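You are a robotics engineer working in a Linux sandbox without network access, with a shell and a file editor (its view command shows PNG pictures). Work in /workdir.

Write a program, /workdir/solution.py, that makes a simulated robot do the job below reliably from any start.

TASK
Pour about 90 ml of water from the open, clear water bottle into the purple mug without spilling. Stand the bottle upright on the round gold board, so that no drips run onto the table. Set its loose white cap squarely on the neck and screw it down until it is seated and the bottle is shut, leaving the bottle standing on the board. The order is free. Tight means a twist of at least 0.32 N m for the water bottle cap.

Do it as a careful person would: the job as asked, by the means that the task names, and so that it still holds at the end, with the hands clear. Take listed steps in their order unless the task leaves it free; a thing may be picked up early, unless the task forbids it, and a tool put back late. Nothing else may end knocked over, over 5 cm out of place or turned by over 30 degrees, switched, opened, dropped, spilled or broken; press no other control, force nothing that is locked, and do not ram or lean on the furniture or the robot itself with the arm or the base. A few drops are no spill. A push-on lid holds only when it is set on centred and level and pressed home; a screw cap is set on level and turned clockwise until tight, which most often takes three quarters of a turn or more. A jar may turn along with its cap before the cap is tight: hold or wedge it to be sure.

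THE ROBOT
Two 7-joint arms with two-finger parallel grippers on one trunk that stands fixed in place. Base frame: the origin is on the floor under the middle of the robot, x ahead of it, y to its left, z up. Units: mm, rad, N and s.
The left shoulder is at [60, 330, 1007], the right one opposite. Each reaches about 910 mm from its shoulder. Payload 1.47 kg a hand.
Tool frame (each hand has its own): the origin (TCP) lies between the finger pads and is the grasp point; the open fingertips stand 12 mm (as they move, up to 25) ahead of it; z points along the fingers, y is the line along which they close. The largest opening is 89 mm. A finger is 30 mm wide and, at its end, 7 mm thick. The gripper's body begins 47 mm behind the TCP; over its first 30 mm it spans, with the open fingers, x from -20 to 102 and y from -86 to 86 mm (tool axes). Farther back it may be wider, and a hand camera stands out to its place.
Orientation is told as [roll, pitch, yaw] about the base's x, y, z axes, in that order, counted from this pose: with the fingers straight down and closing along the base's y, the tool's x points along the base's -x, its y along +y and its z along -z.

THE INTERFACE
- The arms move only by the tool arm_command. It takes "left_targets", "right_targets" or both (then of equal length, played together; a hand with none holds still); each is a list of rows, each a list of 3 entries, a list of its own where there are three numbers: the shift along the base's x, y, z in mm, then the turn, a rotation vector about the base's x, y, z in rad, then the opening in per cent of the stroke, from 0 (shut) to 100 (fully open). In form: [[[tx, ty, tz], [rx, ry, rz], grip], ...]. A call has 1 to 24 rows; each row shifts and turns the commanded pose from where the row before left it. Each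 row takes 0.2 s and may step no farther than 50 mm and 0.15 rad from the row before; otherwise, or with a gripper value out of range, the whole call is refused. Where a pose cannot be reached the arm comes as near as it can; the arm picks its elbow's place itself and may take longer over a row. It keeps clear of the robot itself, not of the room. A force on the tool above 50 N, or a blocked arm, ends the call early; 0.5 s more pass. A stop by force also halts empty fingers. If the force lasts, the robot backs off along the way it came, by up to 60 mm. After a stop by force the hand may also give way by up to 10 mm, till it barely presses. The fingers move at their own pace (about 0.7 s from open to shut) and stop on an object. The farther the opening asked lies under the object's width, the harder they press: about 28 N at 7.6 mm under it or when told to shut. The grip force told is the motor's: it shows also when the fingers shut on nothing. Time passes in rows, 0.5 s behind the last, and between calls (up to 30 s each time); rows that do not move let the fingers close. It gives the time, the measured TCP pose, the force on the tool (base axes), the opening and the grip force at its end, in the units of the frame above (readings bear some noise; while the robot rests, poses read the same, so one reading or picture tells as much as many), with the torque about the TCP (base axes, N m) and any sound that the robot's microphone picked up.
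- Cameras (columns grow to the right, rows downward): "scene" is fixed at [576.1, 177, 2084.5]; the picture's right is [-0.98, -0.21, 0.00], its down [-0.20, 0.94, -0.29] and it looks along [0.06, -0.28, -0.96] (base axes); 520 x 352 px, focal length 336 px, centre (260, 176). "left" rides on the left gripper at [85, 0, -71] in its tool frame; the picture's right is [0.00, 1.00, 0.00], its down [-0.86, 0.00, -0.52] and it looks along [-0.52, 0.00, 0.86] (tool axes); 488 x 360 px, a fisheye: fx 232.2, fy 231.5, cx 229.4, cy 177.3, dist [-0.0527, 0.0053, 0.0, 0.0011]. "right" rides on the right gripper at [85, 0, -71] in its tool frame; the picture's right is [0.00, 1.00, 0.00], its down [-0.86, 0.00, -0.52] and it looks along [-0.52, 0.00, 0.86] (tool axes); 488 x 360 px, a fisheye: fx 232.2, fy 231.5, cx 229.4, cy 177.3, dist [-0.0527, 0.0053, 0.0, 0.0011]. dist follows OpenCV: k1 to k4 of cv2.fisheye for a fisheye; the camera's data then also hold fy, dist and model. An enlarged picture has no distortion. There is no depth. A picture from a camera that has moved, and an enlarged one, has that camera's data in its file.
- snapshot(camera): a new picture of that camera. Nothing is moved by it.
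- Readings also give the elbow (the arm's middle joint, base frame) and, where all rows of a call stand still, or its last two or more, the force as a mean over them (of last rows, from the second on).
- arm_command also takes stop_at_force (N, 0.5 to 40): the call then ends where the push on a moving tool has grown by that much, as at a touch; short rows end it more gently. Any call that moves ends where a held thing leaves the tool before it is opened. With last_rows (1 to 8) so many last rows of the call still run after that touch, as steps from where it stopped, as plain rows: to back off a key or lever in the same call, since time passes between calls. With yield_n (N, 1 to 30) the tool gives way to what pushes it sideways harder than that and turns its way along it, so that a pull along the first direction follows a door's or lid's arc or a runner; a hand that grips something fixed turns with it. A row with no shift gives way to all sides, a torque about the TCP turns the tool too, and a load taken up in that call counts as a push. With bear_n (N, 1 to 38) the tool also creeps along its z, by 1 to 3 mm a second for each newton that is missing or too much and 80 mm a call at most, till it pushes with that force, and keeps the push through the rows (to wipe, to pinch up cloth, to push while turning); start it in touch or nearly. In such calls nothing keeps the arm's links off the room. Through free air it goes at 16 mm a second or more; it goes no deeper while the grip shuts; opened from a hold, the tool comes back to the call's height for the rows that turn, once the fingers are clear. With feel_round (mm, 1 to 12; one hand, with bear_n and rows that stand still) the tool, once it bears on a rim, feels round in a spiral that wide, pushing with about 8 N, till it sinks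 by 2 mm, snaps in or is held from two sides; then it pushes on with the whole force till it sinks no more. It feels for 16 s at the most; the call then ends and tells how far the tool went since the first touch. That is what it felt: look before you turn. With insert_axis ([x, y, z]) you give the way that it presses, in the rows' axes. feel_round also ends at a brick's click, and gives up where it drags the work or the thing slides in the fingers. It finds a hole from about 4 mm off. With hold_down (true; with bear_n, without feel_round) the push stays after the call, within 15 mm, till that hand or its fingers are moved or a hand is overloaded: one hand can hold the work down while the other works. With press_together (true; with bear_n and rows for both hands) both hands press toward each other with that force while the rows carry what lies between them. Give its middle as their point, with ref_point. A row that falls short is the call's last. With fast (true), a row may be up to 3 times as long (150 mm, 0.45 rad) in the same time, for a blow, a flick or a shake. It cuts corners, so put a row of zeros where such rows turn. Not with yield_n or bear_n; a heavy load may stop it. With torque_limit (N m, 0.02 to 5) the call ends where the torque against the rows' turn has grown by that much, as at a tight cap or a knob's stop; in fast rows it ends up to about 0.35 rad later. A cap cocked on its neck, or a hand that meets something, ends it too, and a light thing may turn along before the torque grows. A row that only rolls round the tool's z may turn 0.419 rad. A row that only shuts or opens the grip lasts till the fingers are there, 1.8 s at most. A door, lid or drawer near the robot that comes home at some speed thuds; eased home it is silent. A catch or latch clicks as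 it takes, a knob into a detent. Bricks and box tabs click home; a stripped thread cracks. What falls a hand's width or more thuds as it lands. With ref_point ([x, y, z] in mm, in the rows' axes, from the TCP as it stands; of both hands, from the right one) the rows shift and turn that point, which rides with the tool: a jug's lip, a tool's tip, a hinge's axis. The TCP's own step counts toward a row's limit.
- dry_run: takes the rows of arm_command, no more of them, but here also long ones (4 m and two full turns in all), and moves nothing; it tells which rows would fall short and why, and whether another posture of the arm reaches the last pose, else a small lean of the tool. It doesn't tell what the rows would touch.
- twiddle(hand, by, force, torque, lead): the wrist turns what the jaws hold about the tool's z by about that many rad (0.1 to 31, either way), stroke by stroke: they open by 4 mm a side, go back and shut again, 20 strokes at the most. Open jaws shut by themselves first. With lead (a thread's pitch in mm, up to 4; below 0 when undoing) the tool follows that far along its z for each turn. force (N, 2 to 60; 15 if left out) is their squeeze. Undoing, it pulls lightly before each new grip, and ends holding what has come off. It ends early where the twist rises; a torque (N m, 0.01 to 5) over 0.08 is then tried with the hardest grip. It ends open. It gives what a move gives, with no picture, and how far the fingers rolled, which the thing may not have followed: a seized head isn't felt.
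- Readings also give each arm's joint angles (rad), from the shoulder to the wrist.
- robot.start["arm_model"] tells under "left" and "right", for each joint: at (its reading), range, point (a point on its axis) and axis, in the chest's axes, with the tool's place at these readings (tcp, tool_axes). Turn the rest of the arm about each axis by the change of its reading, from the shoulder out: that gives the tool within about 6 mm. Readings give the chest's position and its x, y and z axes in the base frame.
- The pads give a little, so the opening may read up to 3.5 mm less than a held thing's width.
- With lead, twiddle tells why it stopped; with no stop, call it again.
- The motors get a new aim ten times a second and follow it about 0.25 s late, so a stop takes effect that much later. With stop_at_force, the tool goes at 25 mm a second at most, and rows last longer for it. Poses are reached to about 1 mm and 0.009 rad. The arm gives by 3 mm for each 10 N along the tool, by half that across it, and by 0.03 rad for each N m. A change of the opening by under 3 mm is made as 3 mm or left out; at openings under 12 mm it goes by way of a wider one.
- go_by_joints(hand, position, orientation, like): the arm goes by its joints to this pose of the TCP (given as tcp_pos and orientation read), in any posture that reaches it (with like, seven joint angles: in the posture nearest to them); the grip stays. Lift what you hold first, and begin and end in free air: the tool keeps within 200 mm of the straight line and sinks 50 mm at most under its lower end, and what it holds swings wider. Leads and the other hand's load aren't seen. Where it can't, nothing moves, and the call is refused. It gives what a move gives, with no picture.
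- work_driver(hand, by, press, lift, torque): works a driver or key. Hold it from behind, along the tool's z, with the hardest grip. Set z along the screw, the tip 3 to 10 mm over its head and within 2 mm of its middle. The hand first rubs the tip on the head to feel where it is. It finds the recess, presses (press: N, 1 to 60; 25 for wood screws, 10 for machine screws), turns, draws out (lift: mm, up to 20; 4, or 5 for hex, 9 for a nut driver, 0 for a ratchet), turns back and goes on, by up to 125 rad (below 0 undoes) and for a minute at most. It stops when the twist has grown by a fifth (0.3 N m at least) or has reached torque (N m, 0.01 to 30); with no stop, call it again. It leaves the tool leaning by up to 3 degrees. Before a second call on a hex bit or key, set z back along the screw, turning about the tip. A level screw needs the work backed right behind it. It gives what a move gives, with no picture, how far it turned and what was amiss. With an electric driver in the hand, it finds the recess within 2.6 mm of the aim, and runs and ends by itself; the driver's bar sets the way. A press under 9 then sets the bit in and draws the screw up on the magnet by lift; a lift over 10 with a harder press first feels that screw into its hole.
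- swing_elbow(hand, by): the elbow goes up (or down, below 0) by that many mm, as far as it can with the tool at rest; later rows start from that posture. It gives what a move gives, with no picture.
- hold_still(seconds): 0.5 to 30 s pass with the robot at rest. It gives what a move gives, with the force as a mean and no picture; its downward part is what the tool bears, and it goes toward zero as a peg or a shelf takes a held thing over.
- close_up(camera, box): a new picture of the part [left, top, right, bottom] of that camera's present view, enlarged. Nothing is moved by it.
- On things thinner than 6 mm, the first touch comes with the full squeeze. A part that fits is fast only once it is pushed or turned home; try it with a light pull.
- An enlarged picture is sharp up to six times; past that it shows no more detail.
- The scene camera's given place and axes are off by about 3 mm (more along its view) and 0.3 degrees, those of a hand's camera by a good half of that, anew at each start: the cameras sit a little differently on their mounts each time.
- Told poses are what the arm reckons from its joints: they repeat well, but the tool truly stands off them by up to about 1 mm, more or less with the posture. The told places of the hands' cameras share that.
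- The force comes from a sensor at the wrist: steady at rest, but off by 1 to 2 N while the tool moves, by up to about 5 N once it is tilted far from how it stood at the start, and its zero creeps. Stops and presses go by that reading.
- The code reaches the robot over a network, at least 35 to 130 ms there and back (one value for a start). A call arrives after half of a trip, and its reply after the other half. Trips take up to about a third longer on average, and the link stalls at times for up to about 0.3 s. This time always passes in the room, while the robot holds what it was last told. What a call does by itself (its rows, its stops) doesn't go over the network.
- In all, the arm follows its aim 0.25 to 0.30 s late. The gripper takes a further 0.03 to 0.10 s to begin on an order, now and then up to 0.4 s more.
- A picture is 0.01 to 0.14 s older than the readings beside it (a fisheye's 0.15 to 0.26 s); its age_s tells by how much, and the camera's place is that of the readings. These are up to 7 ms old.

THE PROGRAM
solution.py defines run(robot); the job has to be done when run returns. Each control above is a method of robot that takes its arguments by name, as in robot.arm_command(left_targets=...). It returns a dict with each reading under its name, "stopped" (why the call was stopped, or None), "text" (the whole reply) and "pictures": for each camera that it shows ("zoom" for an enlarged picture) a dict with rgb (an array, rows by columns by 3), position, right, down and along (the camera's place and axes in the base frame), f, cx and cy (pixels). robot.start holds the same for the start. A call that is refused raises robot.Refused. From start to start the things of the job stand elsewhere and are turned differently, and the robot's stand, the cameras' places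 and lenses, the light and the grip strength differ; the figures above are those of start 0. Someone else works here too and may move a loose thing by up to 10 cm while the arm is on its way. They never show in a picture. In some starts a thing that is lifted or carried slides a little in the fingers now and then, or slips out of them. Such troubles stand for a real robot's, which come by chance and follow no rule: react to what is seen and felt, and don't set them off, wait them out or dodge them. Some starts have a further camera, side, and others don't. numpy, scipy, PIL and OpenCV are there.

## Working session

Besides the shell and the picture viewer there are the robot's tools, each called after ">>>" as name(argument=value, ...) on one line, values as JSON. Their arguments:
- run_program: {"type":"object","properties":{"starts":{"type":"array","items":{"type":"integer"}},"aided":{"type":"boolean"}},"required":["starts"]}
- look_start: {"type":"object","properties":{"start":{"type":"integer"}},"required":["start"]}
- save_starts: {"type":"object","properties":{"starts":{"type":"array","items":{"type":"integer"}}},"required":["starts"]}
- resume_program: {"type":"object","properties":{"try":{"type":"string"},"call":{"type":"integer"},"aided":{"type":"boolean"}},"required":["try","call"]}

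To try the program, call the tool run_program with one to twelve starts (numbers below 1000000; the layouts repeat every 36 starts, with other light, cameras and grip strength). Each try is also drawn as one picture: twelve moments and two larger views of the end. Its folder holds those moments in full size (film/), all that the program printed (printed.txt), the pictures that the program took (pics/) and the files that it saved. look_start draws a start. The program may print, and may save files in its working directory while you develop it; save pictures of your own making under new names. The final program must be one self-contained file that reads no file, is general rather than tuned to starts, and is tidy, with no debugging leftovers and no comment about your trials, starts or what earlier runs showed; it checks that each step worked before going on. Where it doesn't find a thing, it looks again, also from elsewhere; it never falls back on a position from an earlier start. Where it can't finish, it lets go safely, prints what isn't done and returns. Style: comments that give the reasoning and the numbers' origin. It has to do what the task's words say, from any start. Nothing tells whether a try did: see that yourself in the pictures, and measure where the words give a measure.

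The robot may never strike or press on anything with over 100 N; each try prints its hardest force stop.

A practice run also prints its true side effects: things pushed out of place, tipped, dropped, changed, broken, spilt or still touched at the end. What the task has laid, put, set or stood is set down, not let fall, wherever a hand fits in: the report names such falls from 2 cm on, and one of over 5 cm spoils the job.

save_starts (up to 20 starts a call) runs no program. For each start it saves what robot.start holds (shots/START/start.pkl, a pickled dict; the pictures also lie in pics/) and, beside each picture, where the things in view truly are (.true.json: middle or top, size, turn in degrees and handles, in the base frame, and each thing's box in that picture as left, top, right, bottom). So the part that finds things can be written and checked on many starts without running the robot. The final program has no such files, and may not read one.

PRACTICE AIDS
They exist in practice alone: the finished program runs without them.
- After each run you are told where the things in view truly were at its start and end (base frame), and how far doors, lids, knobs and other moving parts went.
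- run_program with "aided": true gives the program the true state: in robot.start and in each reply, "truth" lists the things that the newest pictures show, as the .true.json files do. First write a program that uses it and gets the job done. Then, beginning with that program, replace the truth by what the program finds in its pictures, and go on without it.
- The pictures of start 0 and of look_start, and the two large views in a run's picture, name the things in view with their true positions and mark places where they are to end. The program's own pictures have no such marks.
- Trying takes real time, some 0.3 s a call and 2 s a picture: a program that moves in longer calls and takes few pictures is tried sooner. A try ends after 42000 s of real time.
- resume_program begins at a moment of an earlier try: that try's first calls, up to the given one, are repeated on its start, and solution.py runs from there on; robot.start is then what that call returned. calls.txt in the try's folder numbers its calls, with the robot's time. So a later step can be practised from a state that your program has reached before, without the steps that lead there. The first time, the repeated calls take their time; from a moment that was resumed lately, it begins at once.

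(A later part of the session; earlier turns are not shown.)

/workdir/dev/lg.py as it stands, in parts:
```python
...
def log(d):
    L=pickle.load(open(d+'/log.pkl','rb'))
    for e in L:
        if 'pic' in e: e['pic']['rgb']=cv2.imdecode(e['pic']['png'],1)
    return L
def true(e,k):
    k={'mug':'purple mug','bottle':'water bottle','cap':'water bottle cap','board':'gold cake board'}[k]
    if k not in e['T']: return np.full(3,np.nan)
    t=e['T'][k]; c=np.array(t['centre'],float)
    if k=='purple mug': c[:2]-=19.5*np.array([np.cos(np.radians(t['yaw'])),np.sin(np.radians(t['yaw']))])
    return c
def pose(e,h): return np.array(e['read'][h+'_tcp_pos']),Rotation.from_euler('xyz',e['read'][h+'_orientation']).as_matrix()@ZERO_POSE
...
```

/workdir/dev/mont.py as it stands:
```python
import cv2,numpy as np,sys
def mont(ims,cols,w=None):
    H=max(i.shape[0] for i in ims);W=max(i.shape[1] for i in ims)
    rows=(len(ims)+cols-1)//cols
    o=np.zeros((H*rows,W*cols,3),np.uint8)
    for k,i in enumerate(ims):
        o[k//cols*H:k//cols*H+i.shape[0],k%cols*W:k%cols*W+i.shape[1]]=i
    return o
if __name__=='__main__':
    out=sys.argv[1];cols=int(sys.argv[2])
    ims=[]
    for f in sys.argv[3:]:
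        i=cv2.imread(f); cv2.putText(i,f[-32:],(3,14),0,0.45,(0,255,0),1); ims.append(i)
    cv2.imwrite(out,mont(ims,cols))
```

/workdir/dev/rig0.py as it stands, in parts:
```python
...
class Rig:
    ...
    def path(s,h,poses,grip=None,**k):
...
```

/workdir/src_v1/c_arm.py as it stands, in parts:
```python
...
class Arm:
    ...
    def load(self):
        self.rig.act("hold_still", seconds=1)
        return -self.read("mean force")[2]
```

>>> run_program(starts=[228,229,230,231,232,233,234,235,236,237,238,239], aided=true)

```text
start 228: the program ran to its end; ended at 185 s after 110 calls; force stops 0; side effects: none; picture: runs/029_start228/film.png
truly, at the start (base frame, mm): water bottle middle [525.0, 244.0, 1006.0], turned 48.0 degrees; purple mug middle [865.0, -465.0, 946.0], turned -91.0 degrees; gold cake board middle [724.0, 62.0, 901.0], turned 87.0 degrees; water bottle cap middle [588.0, -118.0, 907.0], turned 0.0 degrees
truly, at the end (base frame, mm): water bottle middle [725.0, 62.0, 1009.0], turned 31.0 degrees; purple mug middle [865.0, -465.0, 946.0], turned -91.0 degrees; gold cake board middle [724.0, 62.0, 901.0], turned 87.0 degrees; water bottle cap middle [725.0, 62.0, 1110.0], turned 103.0 degrees; shaker lid middle [335.0, 780.0, 1093.0], turned 0.0 degrees; shaker cup middle [335.0, 780.0, 1005.0], turned 0.0 degrees
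truly, parts that move: gas lighter trigger slides from 0 (shut) to 6 (open) mm: -0 at the start, -0 to -0 on the way, -0 at the end
W 0 0 71 87 | S T 9.6 3.4 [3.8 1.1 0.6]ok | tw 4.57 | gap58.8 F14 H [ 3.6  0.6 -2.6] q0.63 e1.4 DONE

start 229: the program ran to its end; ended at 206 s after 119 calls; force stops 0; side effects: none; picture: runs/029_start229/film.png
truly, at the start (base frame, mm): water bottle middle [535.0, 346.0, 1006.0], turned -109.0 degrees; purple mug middle [842.0, -376.0, 946.0], turned -24.0 degrees; gold cake board middle [677.0, 49.0, 901.0], turned 148.0 degrees; water bottle cap middle [538.0, -168.0, 907.0], turned 0.0 degrees
truly, at the end (base frame, mm): water bottle middle [677.0, 49.0, 1009.0], turned -148.0 degrees; purple mug middle [842.0, -376.0, 946.0], turned -24.0 degrees; gold cake board middle [677.0, 49.0, 901.0], turned 148.0 degrees; water bottle cap middle [677.0, 49.0, 1110.0], turned 82.0 degrees; shaker lid middle [285.0, 730.0, 1093.0], turned 0.0 degrees; shaker cup middle [285.0, 730.0, 1005.0], turned 0.0 degrees
truly, parts that move: gas lighter trigger slides from 0 (shut) to 6 (open) mm: -0 at the start, -0 to -0 on the way, -0 at the end
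W 0 0 48 79 91 | S T 13.9 5.0 [ 4.9  0.3 -0.9]ok | tw 4.61 | gap59.1 F16 H [14.2 -0.4  1.6] q0.62 e2.0 DONE

start 230: the program ran to its end; ended at 201 s after 111 calls; force stops 0; side effects: none; picture: runs/029_start230/film.png
truly, at the start (base frame, mm): water bottle middle [715.0, 209.0, 1006.0], turned -34.0 degrees; purple mug middle [591.0, -360.0, 946.0], turned -157.0 degrees; gold cake board middle [771.0, -26.0, 901.0], turned -174.0 degrees; shaker lid middle [335.0, 830.0, 1093.0], turned 0.0 degrees; shaker cup middle [335.0, 830.0, 1005.0], turned 0.0 degrees; water bottle cap middle [588.0, -68.0, 907.0], turned 0.0 degrees
truly, at the end (base frame, mm): water bottle middle [768.0, -24.0, 1009.0], turned -63.0 degrees; purple mug middle [591.0, -360.0, 946.0], turned -157.0 degrees; gold cake board middle [771.0, -26.0, 901.0], turned -174.0 degrees; water bottle cap middle [768.0, -24.0, 1110.0], turned 70.0 degrees; shaker lid middle [335.0, 830.0, 1093.0], turned 0.0 degrees
truly, parts that move: gas lighter trigger slides from 0 (shut) to 6 (open) mm: -0 at the start, -0 to -0 on the way, -0 at the end
W 0 26 62 89 | S T 13.3 13.5 [ 4.9 -0.4  0.6]ok | tw 4.59 | gap58.8 F15 H [14.4  3.3 -0.6] q0.63 e1.7 DONE

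start 231: the program ran to its end; ended at 219 s after 126 calls; force stops 0; side effects: none; picture: runs/029_start231/film.png
truly, at the start (base frame, mm): water bottle middle [699.0, 218.0, 1006.0], turned 58.0 degrees; purple mug middle [473.0, -173.0, 946.0], turned 71.0 degrees; gold cake board middle [901.0, -58.0, 901.0], turned -78.0 degrees; water bottle cap middle [538.0, -68.0, 907.0], turned 0.0 degrees
truly, at the end (base frame, mm): water bottle middle [901.0, -54.0, 1009.0], turned 44.0 degrees; purple mug middle [473.0, -173.0, 946.0], turned 71.0 degrees; gold cake board middle [901.0, -58.0, 901.0], turned -78.0 degrees; water bottle cap middle [901.0, -54.0, 1110.0], turned 17.0 degrees; shaker lid middle [285.0, 830.0, 1093.0], turned 0.0 degrees
truly, parts that move: gas lighter trigger slides from 0 (shut) to 6 (open) mm: -0 at the start, -0 to -0 on the way, -0 at the end
W 0 37 78 85 90 | S T 14.1 13.9 [5.4 0.5 0.8]ok | tw 4.19 | gap59.2 F16 H [13.8  1.2  0.5] q0.57 e1.7 DONE

start 232: the program ran to its end; ended at 393 s after 343 calls; force stops 0; side effects: water bottle/cap tipped; water bottle/cap on the floor; picture: runs/029_start232/film.png
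truly, at the start (base frame, mm): water bottle middle [623.0, 266.0, 1006.0], turned 84.0 degrees; purple mug middle [837.0, -263.0, 946.0], turned 97.0 degrees; gold cake board middle [741.0, 1.0, 901.0], turned -72.0 degrees; water bottle cap middle [538.0, -118.0, 907.0], turned 0.0 degrees
truly, at the end (base frame, mm): water bottle middle [744.0, 5.0, 1009.0], turned 52.0 degrees; purple mug middle [837.0, -263.0, 946.0], turned 97.0 degrees; gold cake board middle [741.0, 1.0, 901.0], turned -72.0 degrees; shaker lid middle [285.0, 780.0, 1093.0], turned 0.0 degrees; shaker cup middle [285.0, 780.0, 1005.0], turned 0.0 degrees
truly, parts that move: gas lighter trigger slides from 0 (shut) to 6 (open) mm: -0 at the start, -0 to -0 on the way, -0 at the end
TROUBLE 173 the cap is out of reach
TROUBLE 221 the cap is out of reach
TROUBLE 269 the cap is out of reach
TROUBLE 317 the cap is out of reach
W 0 0 69 90 RENEW | S T pl pl pr pl pl pr pl pl pr pl pl pr pl | tw | cap898 gap58.3 F12 H [ 8.3  2.9 -1.1] q0.42 e1.8 ['the cap is not screwed down']

start 233: the program ran to its end; ended at 237 s after 162 calls; force stops 0; side effects: none; picture: runs/029_start233/film.png
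truly, at the start (base frame, mm): water bottle middle [516.0, 255.0, 1006.0], turned -169.0 degrees; purple mug middle [570.0, -384.0, 946.0], turned -103.0 degrees; gold cake board middle [730.0, 7.0, 901.0], turned -6.0 degrees; water bottle cap middle [538.0, -68.0, 907.0], turned 0.0 degrees
truly, at the end (base frame, mm): water bottle middle [734.0, 11.0, 1009.0], turned 155.0 degrees; purple mug middle [570.0, -384.0, 946.0], turned -103.0 degrees; gold cake board middle [730.0, 7.0, 901.0], turned -6.0 degrees; water bottle cap middle [734.0, 11.0, 1110.0], turned 92.0 degrees; shaker lid middle [285.0, 830.0, 1093.0], turned 0.0 degrees
truly, parts that move: gas lighter trigger slides from 0 (shut) to 6 (open) mm: -0 at the start, -0 to -0 on the way, -0 at the end
W 0 17 63 85 RENEW | S T 14.1 5.1 [ 5.  -0.   0.8]ok | tw 4.57 | gap58.4 F13 H [14.1  2.3  0.2] q0.22 e2.6 DONE

start 234: the program ran to its end; ended at 205 s after 120 calls; force stops 0; side effects: none; picture: runs/029_start234/film.png
truly, at the start (base frame, mm): water bottle middle [552.0, -23.0, 1006.0], turned 133.0 degrees; purple mug middle [736.0, -479.0, 946.0], turned 144.0 degrees; gold cake board middle [827.0, -118.0, 901.0], turned -158.0 degrees
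truly, at the end (base frame, mm): water bottle middle [825.0, -125.0, 1009.0], turned 117.0 degrees; purple mug middle [736.0, -479.0, 946.0], turned 144.0 degrees; gold cake board middle [827.0, -118.0, 901.0], turned -158.0 degrees; water bottle cap middle [825.0, -125.0, 1110.0], turned 77.0 degrees; shaker lid middle [335.0, 730.0, 1093.0], turned 0.0 degrees; shaker cup middle [335.0, 730.0, 1005.0], turned 0.0 degrees
truly, parts that move: gas lighter trigger slides from 0 (shut) to 6 (open) mm: -0 at the start, -0 to -0 on the way, -0 at the end
W 0 0 64 83 87 | S T 14.2 14.1 [4.9 2.5 0.2]ok | tw 4.70 | boa17 gap59.2 F14 H [12.8  4.9  0.4] q0.63 e2.5 DONE

start 235: the program ran to its end; ended at 247 s after 172 calls; force stops 0; side effects: none; picture: runs/029_start235/film.png
truly, at the start (base frame, mm): water bottle middle [581.0, 421.0, 1006.0], turned 117.0 degrees; purple mug middle [678.0, -242.0, 946.0], turned 11.0 degrees; gold cake board middle [613.0, 132.0, 901.0], turned 127.0 degrees; water bottle cap middle [588.0, -68.0, 907.0], turned 0.0 degrees
truly, at the end (base frame, mm): water bottle middle [612.0, 128.0, 1009.0], turned 84.0 degrees; purple mug middle [678.0, -242.0, 946.0], turned 11.0 degrees; gold cake board middle [613.0, 132.0, 901.0], turned 127.0 degrees; water bottle cap middle [612.0, 128.0, 1110.0], turned 98.0 degrees; shaker lid middle [335.0, 830.0, 1093.0], turned 0.0 degrees
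truly, parts that move: gas lighter trigger slides from 0 (shut) to 6 (open) mm: -0 at the start, -0 to -0 on the way, -0 at the end
W 0 24 65 85 88 | S pl T 13.9 5.2 [5.3 0.2 0.7]ok | tw 4.61 | gap59.5 F16 H [15.2  1.4  2. ] q0.60 e1.6 DONE

start 236: the program ran to its end; ended at 209 s after 120 calls; force stops 0; side effects: none; picture: runs/029_start236/film.png
truly, at the start (base frame, mm): water bottle middle [726.0, 109.0, 1006.0], turned 67.0 degrees; purple mug middle [738.0, -379.0, 946.0], turned -110.0 degrees; gold cake board middle [823.0, -111.0, 901.0], turned -106.0 degrees; shaker lid middle [385.0, 730.0, 1093.0], turned 0.0 degrees; shaker cup middle [385.0, 730.0, 1005.0], turned 0.0 degrees; sanitiser spray trigger middle [332.0, 900.0, 1145.0], turned to -0.0 degrees (shut 0.0, open 20.0); sanitiser spray middle [295.0, 900.0, 1055.0], turned -180.0 degrees; sponge middle [425.0, 855.0, 940.0]; soap dish middle [425.0, 855.0, 947.0], turned 0.0 degrees; red spatula middle [652.0, 746.0, 971.0], turned 0.0 degrees; water bottle cap middle [638.0, -168.0, 907.0], turned 0.0 degrees; icing tub middle [652.0, 770.0, 952.0], turned 0.0 degrees
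truly, at the end (base frame, mm): water bottle middle [825.0, -112.0, 1009.0], turned 41.0 degrees; purple mug middle [738.0, -379.0, 946.0], turned -110.0 degrees; gold cake board middle [823.0, -111.0, 901.0], turned -106.0 degrees; water bottle cap middle [825.0, -112.0, 1110.0], turned 67.0 degrees; shaker lid middle [385.0, 730.0, 1093.0], turned 0.0 degrees; shaker cup middle [385.0, 730.0, 1005.0], turned 0.0 degrees
truly, parts that move: sanitiser spray trigger turns from 0 (shut) to 20 (open) degrees: -0 at the start, -0 to -0 on the way, -0 at the end; gas lighter trigger slides from 0 (shut) to 6 (open) mm: -0 at the start, -0 to -0 on the way, -0 at the end
W 0 22 66 85 | S T 13.9 5.3 [4.9 0.3 0.1]ok | tw 4.59 0.02 | boa14 gap58.5 F17 H [14.2  0.6 -1.1] q0.60 e1.1 DONE

start 237: the program ran to its end; ended at 144 s after 186 calls; force stops 0; side effects: none; picture: runs/029_start237/film.png
truly, at the start (base frame, mm): water bottle middle [569.0, 246.0, 1006.0], turned -16.0 degrees; purple mug middle [533.0, -474.0, 946.0], turned -168.0 degrees; gold cake board middle [930.0, -143.0, 901.0], turned 167.0 degrees; water bottle cap middle [588.0, -118.0, 907.0], turned 0.0 degrees
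truly, at the end (base frame, mm): water bottle middle [927.0, -140.0, 1009.0], turned -65.0 degrees; purple mug middle [533.0, -474.0, 946.0], turned -168.0 degrees; gold cake board middle [930.0, -143.0, 901.0], turned 167.0 degrees; shaker lid middle [335.0, 780.0, 1093.0], turned 0.0 degrees; shaker cup middle [335.0, 780.0, 1005.0], turned 0.0 degrees
truly, parts that move: gas lighter trigger slides from 0 (shut) to 6 (open) mm: -0 at the start, -0 to -0 on the way, -0 at the end
TROUBLE 101 the bottle is out of reach
TROUBLE 128 the bottle is out of reach
TROUBLE 155 the bottle is out of reach
TROUBLE 182 the bottle is out of reach
W | S pl pr pl pl pr pl pl pr pl pl pr pl | tw | gap58.1 F16 H [-1.   4.9 -2.6] q0.48 e1.6 ['the mug holds 0 ml, not 90', 'the cap is not screwed down', 'the bottle does not stand on the board']

start 238: the program ran to its end; ended at 208 s after 120 calls; force stops 0; side effects: none; picture: runs/029_start238/film.png
truly, at the start (base frame, mm): water bottle middle [549.0, 83.0, 1006.0], turned 89.0 degrees; purple mug middle [694.0, -469.0, 946.0], turned 109.0 degrees; gold cake board middle [789.0, -195.0, 901.0], turned -4.0 degrees; water bottle cap middle [588.0, -118.0, 907.0], turned 0.0 degrees
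truly, at the end (base frame, mm): water bottle middle [788.0, -200.0, 1009.0], turned 61.0 degrees; purple mug middle [694.0, -469.0, 946.0], turned 109.0 degrees; gold cake board middle [789.0, -195.0, 901.0], turned -4.0 degrees; water bottle cap middle [788.0, -200.0, 1110.0], turned 72.0 degrees; shaker lid middle [335.0, 780.0, 1093.0], turned 0.0 degrees; shaker cup middle [335.0, 780.0, 1005.0], turned 0.0 degrees
W 0 0 37 79 93 | S T 14.4 14.2 [5.6 0.1 0.7]ok | tw 4.66 | gap58.4 F16 H [13.7  3.8 -1.2] q0.64 e1.4 DONE

start 239: the program ran to its end; ended at 256 s after 212 calls; force stops 0; side effects: none; picture: runs/029_start239/film.png
truly, at the start (base frame, mm): water bottle middle [823.0, 276.0, 1006.0], turned 139.0 degrees; purple mug middle [803.0, -243.0, 946.0], turned -96.0 degrees; gold cake board middle [843.0, 72.0, 901.0], turned -8.0 degrees
truly, at the end (base frame, mm): water bottle middle [849.0, 69.0, 1009.0], turned 104.0 degrees; purple mug middle [803.0, -243.0, 946.0], turned -96.0 degrees; gold cake board middle [843.0, 72.0, 901.0], turned -9.0 degrees; water bottle cap middle [849.0, 69.0, 1110.0], turned 71.0 degrees; shaker lid middle [385.0, 830.0, 1093.0], turned 0.0 degrees
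truly, parts that move: gas lighter trigger slides from 0 (shut) to 6 (open) mm: -0 at the start, -0 to -0 on the way, -0 at the end
W 0 38 85 87 | S pl pl T 14.2 5.3 [ 5.4 -0.1 -0.4]ok | tw 4.71 | gap58.5 F16 H [11.5  1.6  1.3] q0.59 e2.7 DONE
```

```bash
cd /workdir; cat dev/lg.py; cat runs/029_start232/printed.txt | head -20; ls runs/029_start232 runs/029_start237
```

```text
import sys,glob,pickle,time,json,os
sys.path.insert(0,'/workdir/dev')
from mont import mont
exec(''.join(open(f'/workdir/src/{n}.py').read() for n in ('a_head','b_see','c_arm','d_job')))
np.set_printoptions(precision=1,suppress=True,linewidth=220)
def log(d):
    L=pickle.load(open(d+'/log.pkl','rb'))
    for e in L:
        if 'pic' in e: e['pic']['rgb']=cv2.imdecode(e['pic']['png'],1)
    return L
def true(e,k):
    k={'mug':'purple mug','bottle':'water bottle','cap':'water bottle cap','board':'gold cake board'}[k]
    if k not in e['T']: return np.full(3,np.nan)
    t=e['T'][k]; c=np.array(t['centre'],float)
    if k=='purple mug': c[:2]-=19.5*np.array([np.cos(np.radians(t['yaw'])),np.sin(np.radians(t['yaw']))])
    return c
def pose(e,h): return np.array(e['read'][h+'_tcp_pos']),Rotation.from_euler('xyz',e['read'][h+'_orientation']).as_matrix()@ZERO_POSE
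def bgr(e,txt=''):
    im=e['pic']['rgb'][:,:,::-1].copy(); cv2.putText(im,txt,(3,14),0,.5,(0,255,0),1); return im
if __name__=='__main__':
    L=log(sys.argv[1]); a,b=(int(x) for x in sys.argv[2:4]) if len(sys.argv)>3 else (0,999)
    for i,e in enumerate(L):
        if a<=i<=b:
            h='left' if 'left_targets' in e['args'] or e['args'].get('hand')=='left' or e['args'].get('camera')=='left' else 'right'
            p,R=pose(e,h); r=e['read']
            print(i,e['t'],e['name'][:8],e['args'].get('camera',h),'<'.join(s for s in e['stack'] if s not in('act','command','move','look','run','<module>'))[:50],p,np.array(r[h+'_ft_force']),r[h+'_finger_gap'],
              'B',R.T@(true(e,'bottle')-p) if 'pic' in e else '',e['stopped'] or '')
def mount(st,h):
    p,R=pose({'read':st},h); v=View(st['pictures'][h],p+R@CAMERA); d,q=fit_fingers(v,p,R,88.8); return CAMERA-d
def view(e,h,m):
    p,R=pose(e,h); return View(e['pic'],p+R@m)
TROUBLE 173 the cap is out of reach
TROUBLE 221 the cap is out of reach
TROUBLE 269 the cap is out of reach
TROUBLE 317 the cap is out of reach
W 0 0 69 90 RENEW | S T pl pl pr pl pl pr pl pl pr pl pl pr pl | tw | cap898 gap58.3 F12 H [ 8.3  2.9 -1.1] q0.42 e1.8 ['the cap is not screwed down']
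runs/029_start232:
calls.txt
film
film.png
log.pkl
pics
printed.txt
solution.py

runs/029_start237:
calls.txt
film
film.png
log.pkl
pics
printed.txt
solution.py
```

View /workdir/runs/029_start232/film.png

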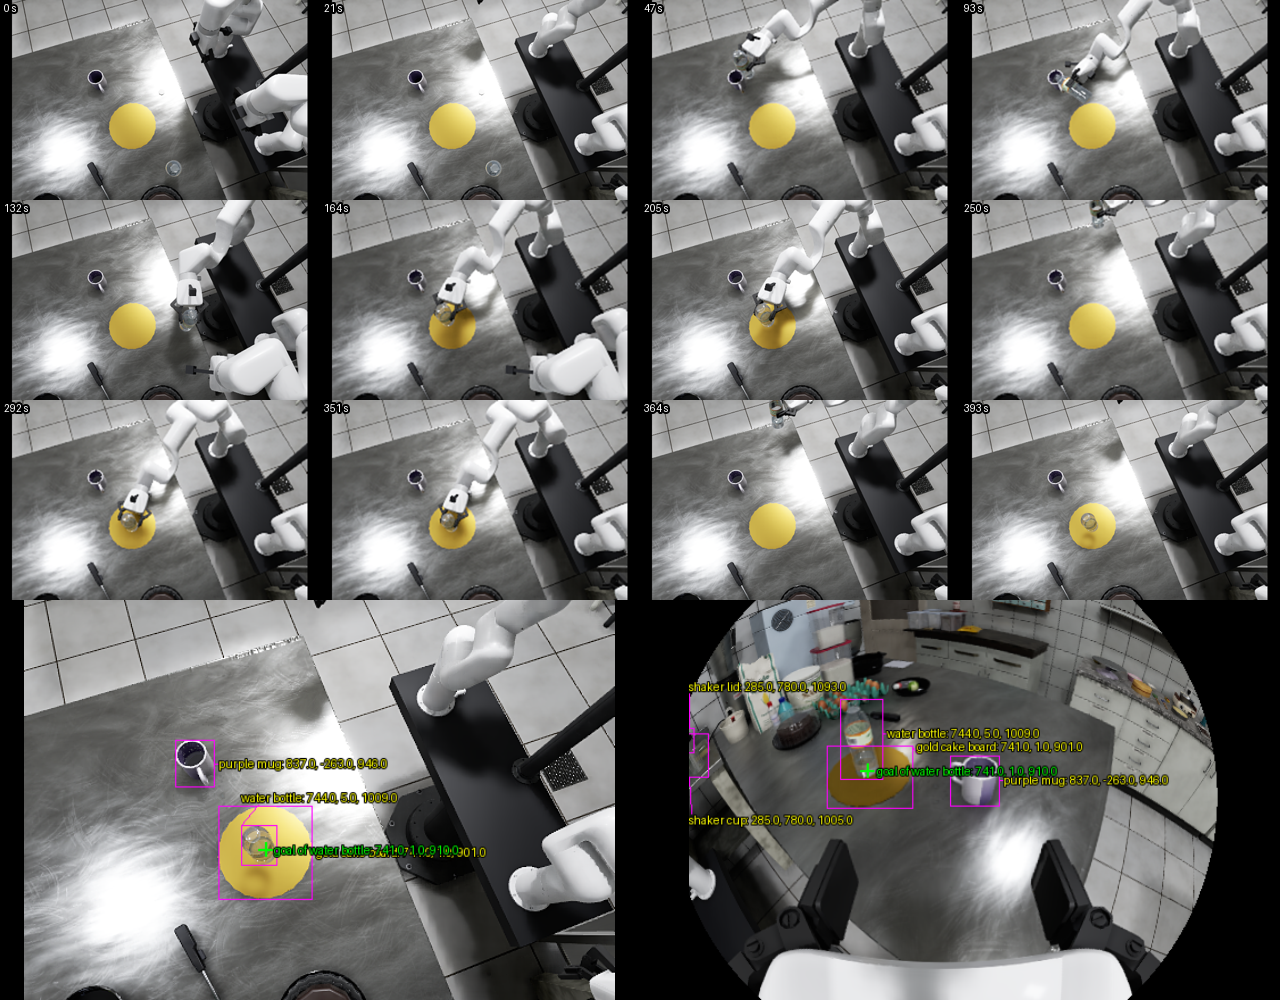

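```bash
cd /workdir; cat > dev/v50.py <<'EOF'
from lg import *
L=log(sys.argv[1]); a,b=int(sys.argv[2]),int(sys.argv[3])
for i,e in enumerate(L):
    if a<=i<=b:
        p,R=pose(e,'left'); r=e['read']
        print(i,e['t'],e['name'][:8],e['args'].get('camera',''),'L' if 'left_targets' in e['args'] else '','<'.join(s for s in e['stack'] if s not in('act','command','move','look','run','<module>','g'))[:48],p,r['left_finger_gap'],r['left_gripper_force'],'cap',true(e,'cap'),(e['stopped'] or '')[:60], 'SOUND' if 'thud' in e.get('text','') else '')
EOF
cd dev; python3 v50.py ../runs/029_start232 70 172
```

```text
70 65.5 arm_comm   call<tip<pour [ 339.8  469.9 1290. ] 88.7 0.1 cap [ 538. -118.  907.]  
71 65.5 snapshot right  call<look_closely<measure_water<pour<do [ 339.8  469.9 1290. ] 88.7 0.1 cap [ 538. -118.  907.]  
72 65.5 close_up right  call<look_closely<measure_water<pour<do [ 339.8  469.9 1290. ] 88.7 0.1 cap [ 538. -118.  907.]  
73 67.7 arm_comm   call<tip<pour [ 339.8  469.9 1290.1] 88.7 0.2 cap [ 538. -118.  907.]  
74 67.7 snapshot right  call<tip<pour<do [ 339.8  469.9 1290.1] 88.7 0.2 cap [ 538. -118.  907.]  
75 71.0 arm_comm   call<tip<pour [ 339.8  469.9 1290. ] 88.7 0.2 cap [ 538. -118.  907.]  
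76 77.1 hold_sti   call<tip<pour<do [ 339.8  469.9 1290. ] 88.7 0.1 cap [ 538. -118.  907.]  
77 79.3 arm_comm   call<tip<pour [ 339.8  469.9 1290. ] 88.7 0.0 cap [ 538. -118.  907.]  
78 81.1 arm_comm   call<tip<pour [ 339.8  469.8 1290. ] 88.7 0.0 cap [ 538. -118.  907.]  
79 81.1 snapshot right  call<look_closely<measure_water<pour<do [ 339.8  469.8 1290. ] 88.7 0.0 cap [ 538. -118.  907.]  
80 81.1 close_up right  call<look_closely<measure_water<pour<do [ 339.8  469.8 1290. ] 88.7 0.0 cap [ 538. -118.  907.]  
81 83.3 arm_comm   call<tip<pour [ 339.8  469.9 1290.1] 88.7 0.0 cap [ 538. -118.  907.]  
82 83.3 snapshot right  call<tip<pour<do [ 339.8  469.9 1290.1] 88.7 0.0 cap [ 538. -118.  907.]  
83 86.5 arm_comm   call<tip<pour [ 339.8  469.8 1290.1] 88.7 0.0 cap [ 538. -118.  907.]  
84 92.6 hold_sti   call<tip<pour<do [ 339.8  469.9 1290. ] 88.7 0.1 cap [ 538. -118.  907.]  
85 94.9 arm_comm   call<tip<pour [ 339.8  469.9 1290. ] 88.7 0.0 cap [ 538. -118.  907.]  
86 96.5 arm_comm   call<tip<pour [ 339.8  469.8 1290. ] 88.7 0.1 cap [ 538. -118.  907.]  
87 96.5 snapshot right  call<look_closely<measure_water<pour<do [ 339.8  469.8 1290. ] 88.7 0.1 cap [ 538. -118.  907.]  
88 96.5 close_up right  call<look_closely<measure_water<pour<do [ 339.8  469.8 1290. ] 88.7 0.1 cap [ 538. -118.  907.]  
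89 100.5 arm_comm   call<lift_bottle<carry_to<cap_bottle [ 339.8  469.9 1290. ] 88.7 0.1 cap [ 538. -118.  907.]  
90 103.5 arm_comm   call<carry_to<cap_bottle<do [ 339.8  469.8 1290. ] 88.7 0.0 cap [ 538. -118.  907.]  
91 103.5 snapshot scene  call<spot_round<spot_mug<glance_at_mug<cap_bottl [ 339.8  469.8 1290. ] 88.7 0.0 cap [ 538. -118.  907.]  
92 103.5 close_up scene  call<look_closely<spot_round<spot_mug<glance_at_ [ 339.8  469.8 1290. ] 88.7 0.0 cap [ 538. -118.  907.]  
93 103.5 dry_run  L call<reaches<cap_approach<grasp_cap<take_cap<cap [ 339.8  469.8 1290. ] 88.7 0.0 cap [ 538. -118.  907.]  
94 108.7 arm_comm  L call<grasp_cap<take_cap [ 501.7  -84.5 1034.9] 52.7 0.0 cap [ 538. -118.  907.]  
95 108.7 snapshot left  call<look_closely<cap_is_there<grasp_cap<take_ca [ 501.7  -84.5 1034.9] 52.7 0.0 cap [ 538. -118.  907.]  
96 108.7 close_up left  call<look_closely<cap_is_there<grasp_cap<take_ca [ 501.7  -84.5 1034.9] 52.7 0.0 cap [ 538. -118.  907.]  
97 110.7 arm_comm  L call<grasp_cap<take_cap [ 534.4 -114.4  956.2] 52.7 0.0 cap [ 538. -118.  907.]  
98 110.7 snapshot left  call<look_closely<cap_is_there<grasp_cap<take_ca [ 534.4 -114.4  956.2] 52.7 0.0 cap [ 538. -118.  907.]  
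99 110.7 close_up left  call<look_closely<cap_is_there<grasp_cap<take_ca [ 534.4 -114.4  956.2] 52.7 0.0 cap [ 538. -118.  907.]  
100 113.0 arm_comm  L call<grasp_cap<take_cap [ 537.5 -118.1  925.5] 52.7 0.1 cap [ 538. -118.  907.]  
101 114.2 arm_comm  L call<grip<close_on_cap<grasp_cap<take_cap [ 537.7 -118.   926.7] 32.0 25.3 cap [ 538. -118.  907.]  
102 116.1 arm_comm  L call<grasp_cap<take_cap [ 502.   -83.7 1035.8] 32.0 25.5 cap [ 502.  -84. 1016.]  
103 119.7 arm_comm  L call<set_cap_on<cap_bottle<do [ 509.9  320.5 1224. ] 32.0 25.3 cap [ 510.  320. 1204.]  
104 119.7 snapshot right  call<see_bottle_in_hand<check_hold<hold_is_poor< [ 509.9  320.5 1224. ] 32.0 25.3 cap [ 510.  320. 1204.]  
105 121.4 arm_comm   call<lift_bottle<carry_to<present_bottle [ 509.9  320.4 1224. ] 32.0 25.4 cap [ 510.  320. 1204.]  
106 125.8 arm_comm   call<carry_to<present_bottle<set_cap_on [ 509.9  320.4 1224.1] 32.0 25.5 cap [ 510.  320. 1204.]  
107 127.5 arm_comm   call<present_bottle<set_cap_on<cap_bottle [ 509.9  320.4 1224. ] 32.0 25.6 cap [ 510.  320. 1204.]  
108 127.5 snapshot right  call<see_bottle_in_hand<check_hold<hold_is_poor< [ 509.9  320.4 1224. ] 32.0 25.6 cap [ 510.  320. 1204.]  
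109 129.1 arm_comm  L call<withdraw_cap_hand<present_bottle<set_cap_on [ 510.   320.4 1226.3] 32.0 25.5 cap [ 510.  320. 1207.]  
110 131.9 arm_comm   call<lift_bottle<lower_onto_board<renew_hold [ 510.   320.4 1226.3] 32.0 25.9 cap [ 510.  320. 1207.]  
111 131.9 snapshot scene  call<spot_round<spot_mug<glance_at_mug<lower_ont [ 510.   320.4 1226.3] 32.0 25.9 cap [ 510.  320. 1207.]  
112 131.9 close_up scene  call<look_closely<spot_round<spot_mug<glance_at_ [ 510.   320.4 1226.3] 32.0 25.9 cap [ 510.  320. 1207.]  
113 131.9 dry_run   call<reaches<grasp_yaw<place_on_board<lower_onto [ 510.   320.4 1226.3] 32.0 25.9 cap [ 510.  320. 1207.]  
114 133.8 arm_comm   call<lift_bottle<carry_to<lower_onto_board [ 510.   320.4 1226.3] 32.0 25.0 cap [ 510.  320. 1207.]  
115 136.4 arm_comm   call<carry_to<lower_onto_board<renew_hold [ 510.1  320.3 1226.3] 32.0 25.1 cap [ 510.  320. 1207.]  
116 136.4 snapshot right  call<<genexpr><spot_board<search<lower_onto_boar [ 510.1  320.3 1226.3] 32.0 25.1 cap [ 510.  320. 1207.]  
117 136.4 snapshot scene  call<<genexpr><spot_board<search<lower_onto_boar [ 510.1  320.3 1226.3] 32.0 25.1 cap [ 510.  320. 1207.]  
118 138.2 arm_comm   call<lift_bottle<carry_to<lower_onto_board [ 510.   320.4 1226.3] 32.0 25.0 cap [ 510.  320. 1207.]  
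119 139.4 arm_comm   call<carry_to<lower_onto_board<renew_hold [ 510.   320.3 1226.3] 32.0 24.8 cap [ 510.  320. 1207.]  
120 139.4 snapshot right  call<see_bottle_in_hand<check_hold<lower_bottle< [ 510.   320.3 1226.3] 32.0 24.8 cap [ 510.  320. 1207.]  
121 145.1 arm_comm   call<touch<lower_bottle<lower_onto_board<renew_h [ 510.   320.3 1226.3] 32.0 25.1 cap [ 510.  320. 1207.]  
122 146.5 arm_comm   call<touch<lower_bottle<lower_onto_board<renew_h [ 510.   320.3 1226.3] 32.0 24.8 cap [ 510.  320. 1207.]  
123 146.5 snapshot right  call<see_bottle_in_hand<check_hold<lower_bottle< [ 510.   320.3 1226.3] 32.0 24.8 cap [ 510.  320. 1207.]  
124 148.9 arm_comm   call<touch<lower_bottle<lower_onto_board<renew_h [ 510.   320.4 1226.4] 32.0 25.5 cap [ 510.  320. 1207.] stopped in row 8 (right hand): the force on the tool changed 
125 150.1 arm_comm   call<grip<lower_bottle<lower_onto_board<renew_ho [ 510.   320.4 1226.4] 32.0 25.2 cap [ 510.  320. 1207.]  
126 152.0 arm_comm   call<grasp_bottle<renew_hold [ 510.   320.3 1226.3] 32.0 25.2 cap [ 510.  320. 1207.]  
127 152.0 snapshot right  call<bottle_is_there<grasp_bottle<renew_hold<pre [ 510.   320.3 1226.3] 32.0 25.2 cap [ 510.  320. 1207.]  
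128 154.6 arm_comm   call<grasp_bottle<renew_hold [ 510.   320.5 1226.4] 32.0 24.7 cap [ 510.  320. 1207.]  
129 154.6 snapshot right  call<bottle_is_there<grasp_bottle<renew_hold<pre [ 510.   320.5 1226.4] 32.0 24.7 cap [ 510.  320. 1207.]  
130 155.9 arm_comm   call<close_on_bottle<grasp_bottle<renew_hold [ 510.   320.3 1226.4] 32.0 25.4 cap [ 510.  320. 1207.]  
131 157.3 hold_sti   call<force<close_on_bottle<grasp_bottle<renew_ho [ 510.   320.4 1226.4] 32.0 25.6 cap [ 510.  320. 1207.]  
132 158.6 arm_comm   call<grip<close_on_bottle<grasp_bottle<renew_hol [ 510.   320.3 1226.4] 32.0 25.8 cap [ 510.  320. 1207.]  
133 158.6 snapshot right  call<see_bottle_in_hand<close_on_bottle<grasp_bo [ 510.   320.3 1226.4] 32.0 25.8 cap [ 510.  320. 1207.]  
134 160.4 arm_comm   call<shift<close_on_bottle<grasp_bottle [ 510.   320.3 1226.3] 32.0 25.5 cap [ 510.  320. 1207.]  
135 160.4 snapshot right  call<see_bottle_in_hand<check_hold<hold_is_poor< [ 510.   320.3 1226.3] 32.0 25.5 cap [ 510.  320. 1207.]  
136 163.7 arm_comm   call<lift_bottle<carry_to<present_bottle [ 510.   320.3 1226.3] 32.0 25.2 cap [ 510.  320. 1207.]  
137 166.3 arm_comm   call<carry_to<present_bottle<set_cap_on [ 509.9  320.4 1226.3] 32.0 25.1 cap [ 510.  320. 1207.]  
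138 167.9 arm_comm   call<present_bottle<set_cap_on<cap_bottle [ 510.   320.3 1226.4] 32.0 25.1 cap [ 510.  320. 1207.]  
139 167.9 snapshot right  call<see_bottle_in_hand<check_hold<hold_is_poor< [ 510.   320.3 1226.4] 32.0 25.1 cap [ 510.  320. 1207.]  
140 169.4 arm_comm   call<present_bottle<set_cap_on<cap_bottle [ 510.   320.4 1226.3] 32.0 25.6 cap [ 510.  320. 1207.]  
141 171.0 arm_comm  L call<lower_cap<feel_rim [ 511.7  258.7 1226.1] 22.0 0.0 cap [ 510.  320. 1207.] stopped in row 5 (left hand): the held thing left the tool;  SOUND
142 172.3 arm_comm  L call<grip<cap_bottle<do [ 511.7  259.1 1225.7] 52.7 0.0 cap [ 510.  320. 1207.]  SOUND
143 173.8 go_by_jo   call<change_posture<park<cap_bottle<do [ 339.1  469.9 1289.7] 52.7 0.1 cap [ 510.  320. 1207.]  
144 176.5 arm_comm   call<lift_bottle<carry_to<cap_bottle [ 340.   469.7 1289.6] 52.7 0.1 cap [ 510.  320. 1207.]  
145 180.9 arm_comm   call<carry_to<cap_bottle<do [ 340.1  469.6 1289.6] 52.7 0.1 cap [ 510.  320. 1207.]  
146 180.9 snapshot scene  call<spot_round<spot_mug<glance_at_mug<cap_bottl [ 340.1  469.6 1289.6] 52.7 0.1 cap [ 510.  320. 1207.]  
147 180.9 close_up scene  call<look_closely<spot_round<spot_mug<glance_at_ [ 340.1  469.6 1289.6] 52.7 0.1 cap [ 510.  320. 1207.]  
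148 180.9 dry_run  L call<reaches<cap_approach<grasp_cap<take_cap<cap [ 340.1  469.6 1289.6] 52.7 0.1 cap [ 510.  320. 1207.]  
149 186.0 arm_comm  L call<grasp_cap<take_cap [ 502.   -82.4 1035.9] 52.7 0.0 cap [ 510.  320. 1207.]  
150 186.0 snapshot left  call<look_closely<cap_is_there<grasp_cap<take_ca [ 502.   -82.4 1035.9] 52.7 0.0 cap [ 510.  320. 1207.]  
151 186.0 close_up left  call<look_closely<cap_is_there<grasp_cap<take_ca [ 502.   -82.4 1035.9] 52.7 0.0 cap [ 510.  320. 1207.]  
152 187.5 arm_comm  L call<grasp_cap<take_cap [ 501.3  -84.1 1036. ] 52.7 0.1 cap [ 510.  320. 1207.]  
153 187.5 snapshot left  call<spot_round<spot_cap<search<take_cap [ 501.3  -84.1 1036. ] 52.7 0.1 cap [ 510.  320. 1207.]  
154 187.5 snapshot scene  call<spot_round<spot_cap<search<take_cap [ 501.3  -84.1 1036. ] 52.7 0.1 cap [ 510.  320. 1207.]  
155 187.5 close_up left  call<look_closely<spot_round<spot_cap<search<tak [ 501.3  -84.1 1036. ] 52.7 0.1 cap [ 510.  320. 1207.]  
156 187.5 close_up left  call<look_closely<spot_round<spot_cap<search<tak [ 501.3  -84.1 1036. ] 52.7 0.1 cap [ 510.  320. 1207.]  
157 187.5 close_up left  call<look_closely<spot_round<spot_cap<search<tak [ 501.3  -84.1 1036. ] 52.7 0.1 cap [ 510.  320. 1207.]  
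158 187.5 close_up scene  call<look_closely<spot_round<spot_cap<search<tak [ 501.3  -84.1 1036. ] 52.7 0.1 cap [ 510.  320. 1207.]  
159 187.5 close_up left  call<look_closely<spot_round<spot_cap<search<tak [ 501.3  -84.1 1036. ] 52.7 0.1 cap [ 510.  320. 1207.]  
160 187.5 close_up left  call<look_closely<spot_round<spot_cap<search<tak [ 501.3  -84.1 1036. ] 52.7 0.1 cap [ 510.  320. 1207.]  
161 193.6 arm_comm  L call<search<take_cap [ 340.1  470.9 1291.2] 52.7 0.0 cap [ 510.  320. 1207.]  
162 193.6 snapshot left  call<spot_round<spot_cap<search<take_cap [ 340.1  470.9 1291.2] 52.7 0.0 cap [ 510.  320. 1207.]  
163 193.6 snapshot scene  call<spot_round<spot_cap<search<take_cap [ 340.1  470.9 1291.2] 52.7 0.0 cap [ 510.  320. 1207.]  
164 193.6 close_up left  call<look_closely<spot_round<spot_cap<search<tak [ 340.1  470.9 1291.2] 52.7 0.0 cap [ 510.  320. 1207.]  
165 193.6 close_up scene  call<look_closely<spot_round<spot_cap<search<tak [ 340.1  470.9 1291.2] 52.7 0.0 cap [ 510.  320. 1207.]  
166 193.6 close_up scene  call<look_closely<spot_round<spot_cap<search<tak [ 340.1  470.9 1291.2] 52.7 0.0 cap [ 510.  320. 1207.]  
167 193.6 close_up left  call<look_closely<spot_round<spot_cap<search<tak [ 340.1  470.9 1291.2] 52.7 0.0 cap [ 510.  320. 1207.]  
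168 193.6 dry_run  L call<reaches<cap_approach<grasp_cap<take_cap<cap [ 340.1  470.9 1291.2] 52.7 0.0 cap [ 510.  320. 1207.]  
169 193.6 dry_run  L call<reaches<cap_approach<grasp_cap<take_cap<cap [ 340.1  470.9 1291.2] 52.7 0.0 cap [ 510.  320. 1207.]  
170 193.6 dry_run  L call<reaches<cap_approach<grasp_cap<take_cap<cap [ 340.1  470.9 1291.2] 52.7 0.0 cap [ 510.  320. 1207.]  
171 193.6 dry_run  L call<reaches<cap_approach<grasp_cap<take_cap<cap [ 340.1  470.9 1291.2] 52.7 0.0 cap [ 510.  320. 1207.]  
172 193.6 dry_run  L call<reaches<cap_approach<grasp_cap<take_cap<cap [ 340.1  470.9 1291.2] 52.7 0.0 cap [ 510.  320. 1207.]  
```

```bash
cd /workdir/dev; cat v26.py; ls -d ../runs/* | wc -l; cat > v51.py <<'EOF'
from lg import *
n=0;tot=0
for d in sorted(glob.glob('../runs/0*')):
    if not os.path.exists(d+'/log.pkl'): continue
    try: L=pickle.load(open(d+'/log.pkl','rb'))
    except Exception: continue
    held=[e for e in L if 'set_cap_on' in e['stack']]
    if held: tot+=1
    for i,e in enumerate(L):
        if e['stopped'] and 'left the tool' in e['stopped']:
            h='left' if 'left hand' in e['stopped'] else 'right'
            later=[true(x,'cap') for x in L[i+1:i+40]]
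            print(d[8:],i,h,'<'.join(s for s in e['stack'] if s not in('act','command','move','call'))[:50],pose(e,h)[0],later[-1] if later else '',L[min(i+39,len(L)-1)]['T'].get('water bottle cap',{}).get('tilt'))
print(tot)
EOF
python3 v51.py; grep -l "left the tool" ../runs/*/calls.txt | wc -l
```

```text
import sys; sys.path.insert(0,'/workdir/dev')
from lg import *
n_cap=0
for d in sys.argv[1:]:
    try: L=pickle.load(open(d+'/log.pkl','rb'))
    except Exception: continue
    if not L or not isinstance(L[0],dict) or 'stack' not in L[0]: continue
    n_cap+=any('grasp_cap' in e['stack'] for e in L)
    for i,e in enumerate(L):
        if e['stopped'] and 'left the tool' in e['stopped']:
            h='left' if 'left hand' in e['stopped'] else 'right'; k='cap' if e['read'][h+'_finger_gap']<40 else 'bottle'; n={'cap':'water bottle cap','bottle':'water bottle'}[k]
            print(d[5:],i,'t%.0f'%e['t'],[x for x in e['stack'] if x not in ('act','command','move','g')][:1],k,pose(L[i-1],h)[0].round(),'to',pose(e,h)[0].round(),'gap',e['read'][h+'_finger_gap'],'now',true(e,k),e['T'][n]['tilt'],'later',true(L[min(i+20,len(L)-1)],k),L[min(i+20,len(L)-1)]['T'][n]['tilt'])
print(n_cap)
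156
0Traceback (most recent call last):
  File "/workdir/dev/v51.py", line 7, in <module>
    held=[e for e in L if 'set_cap_on' in e['stack']]
                                          ~^^^^^^^^^
TypeError: tuple indices must be integers or slices, not str
```

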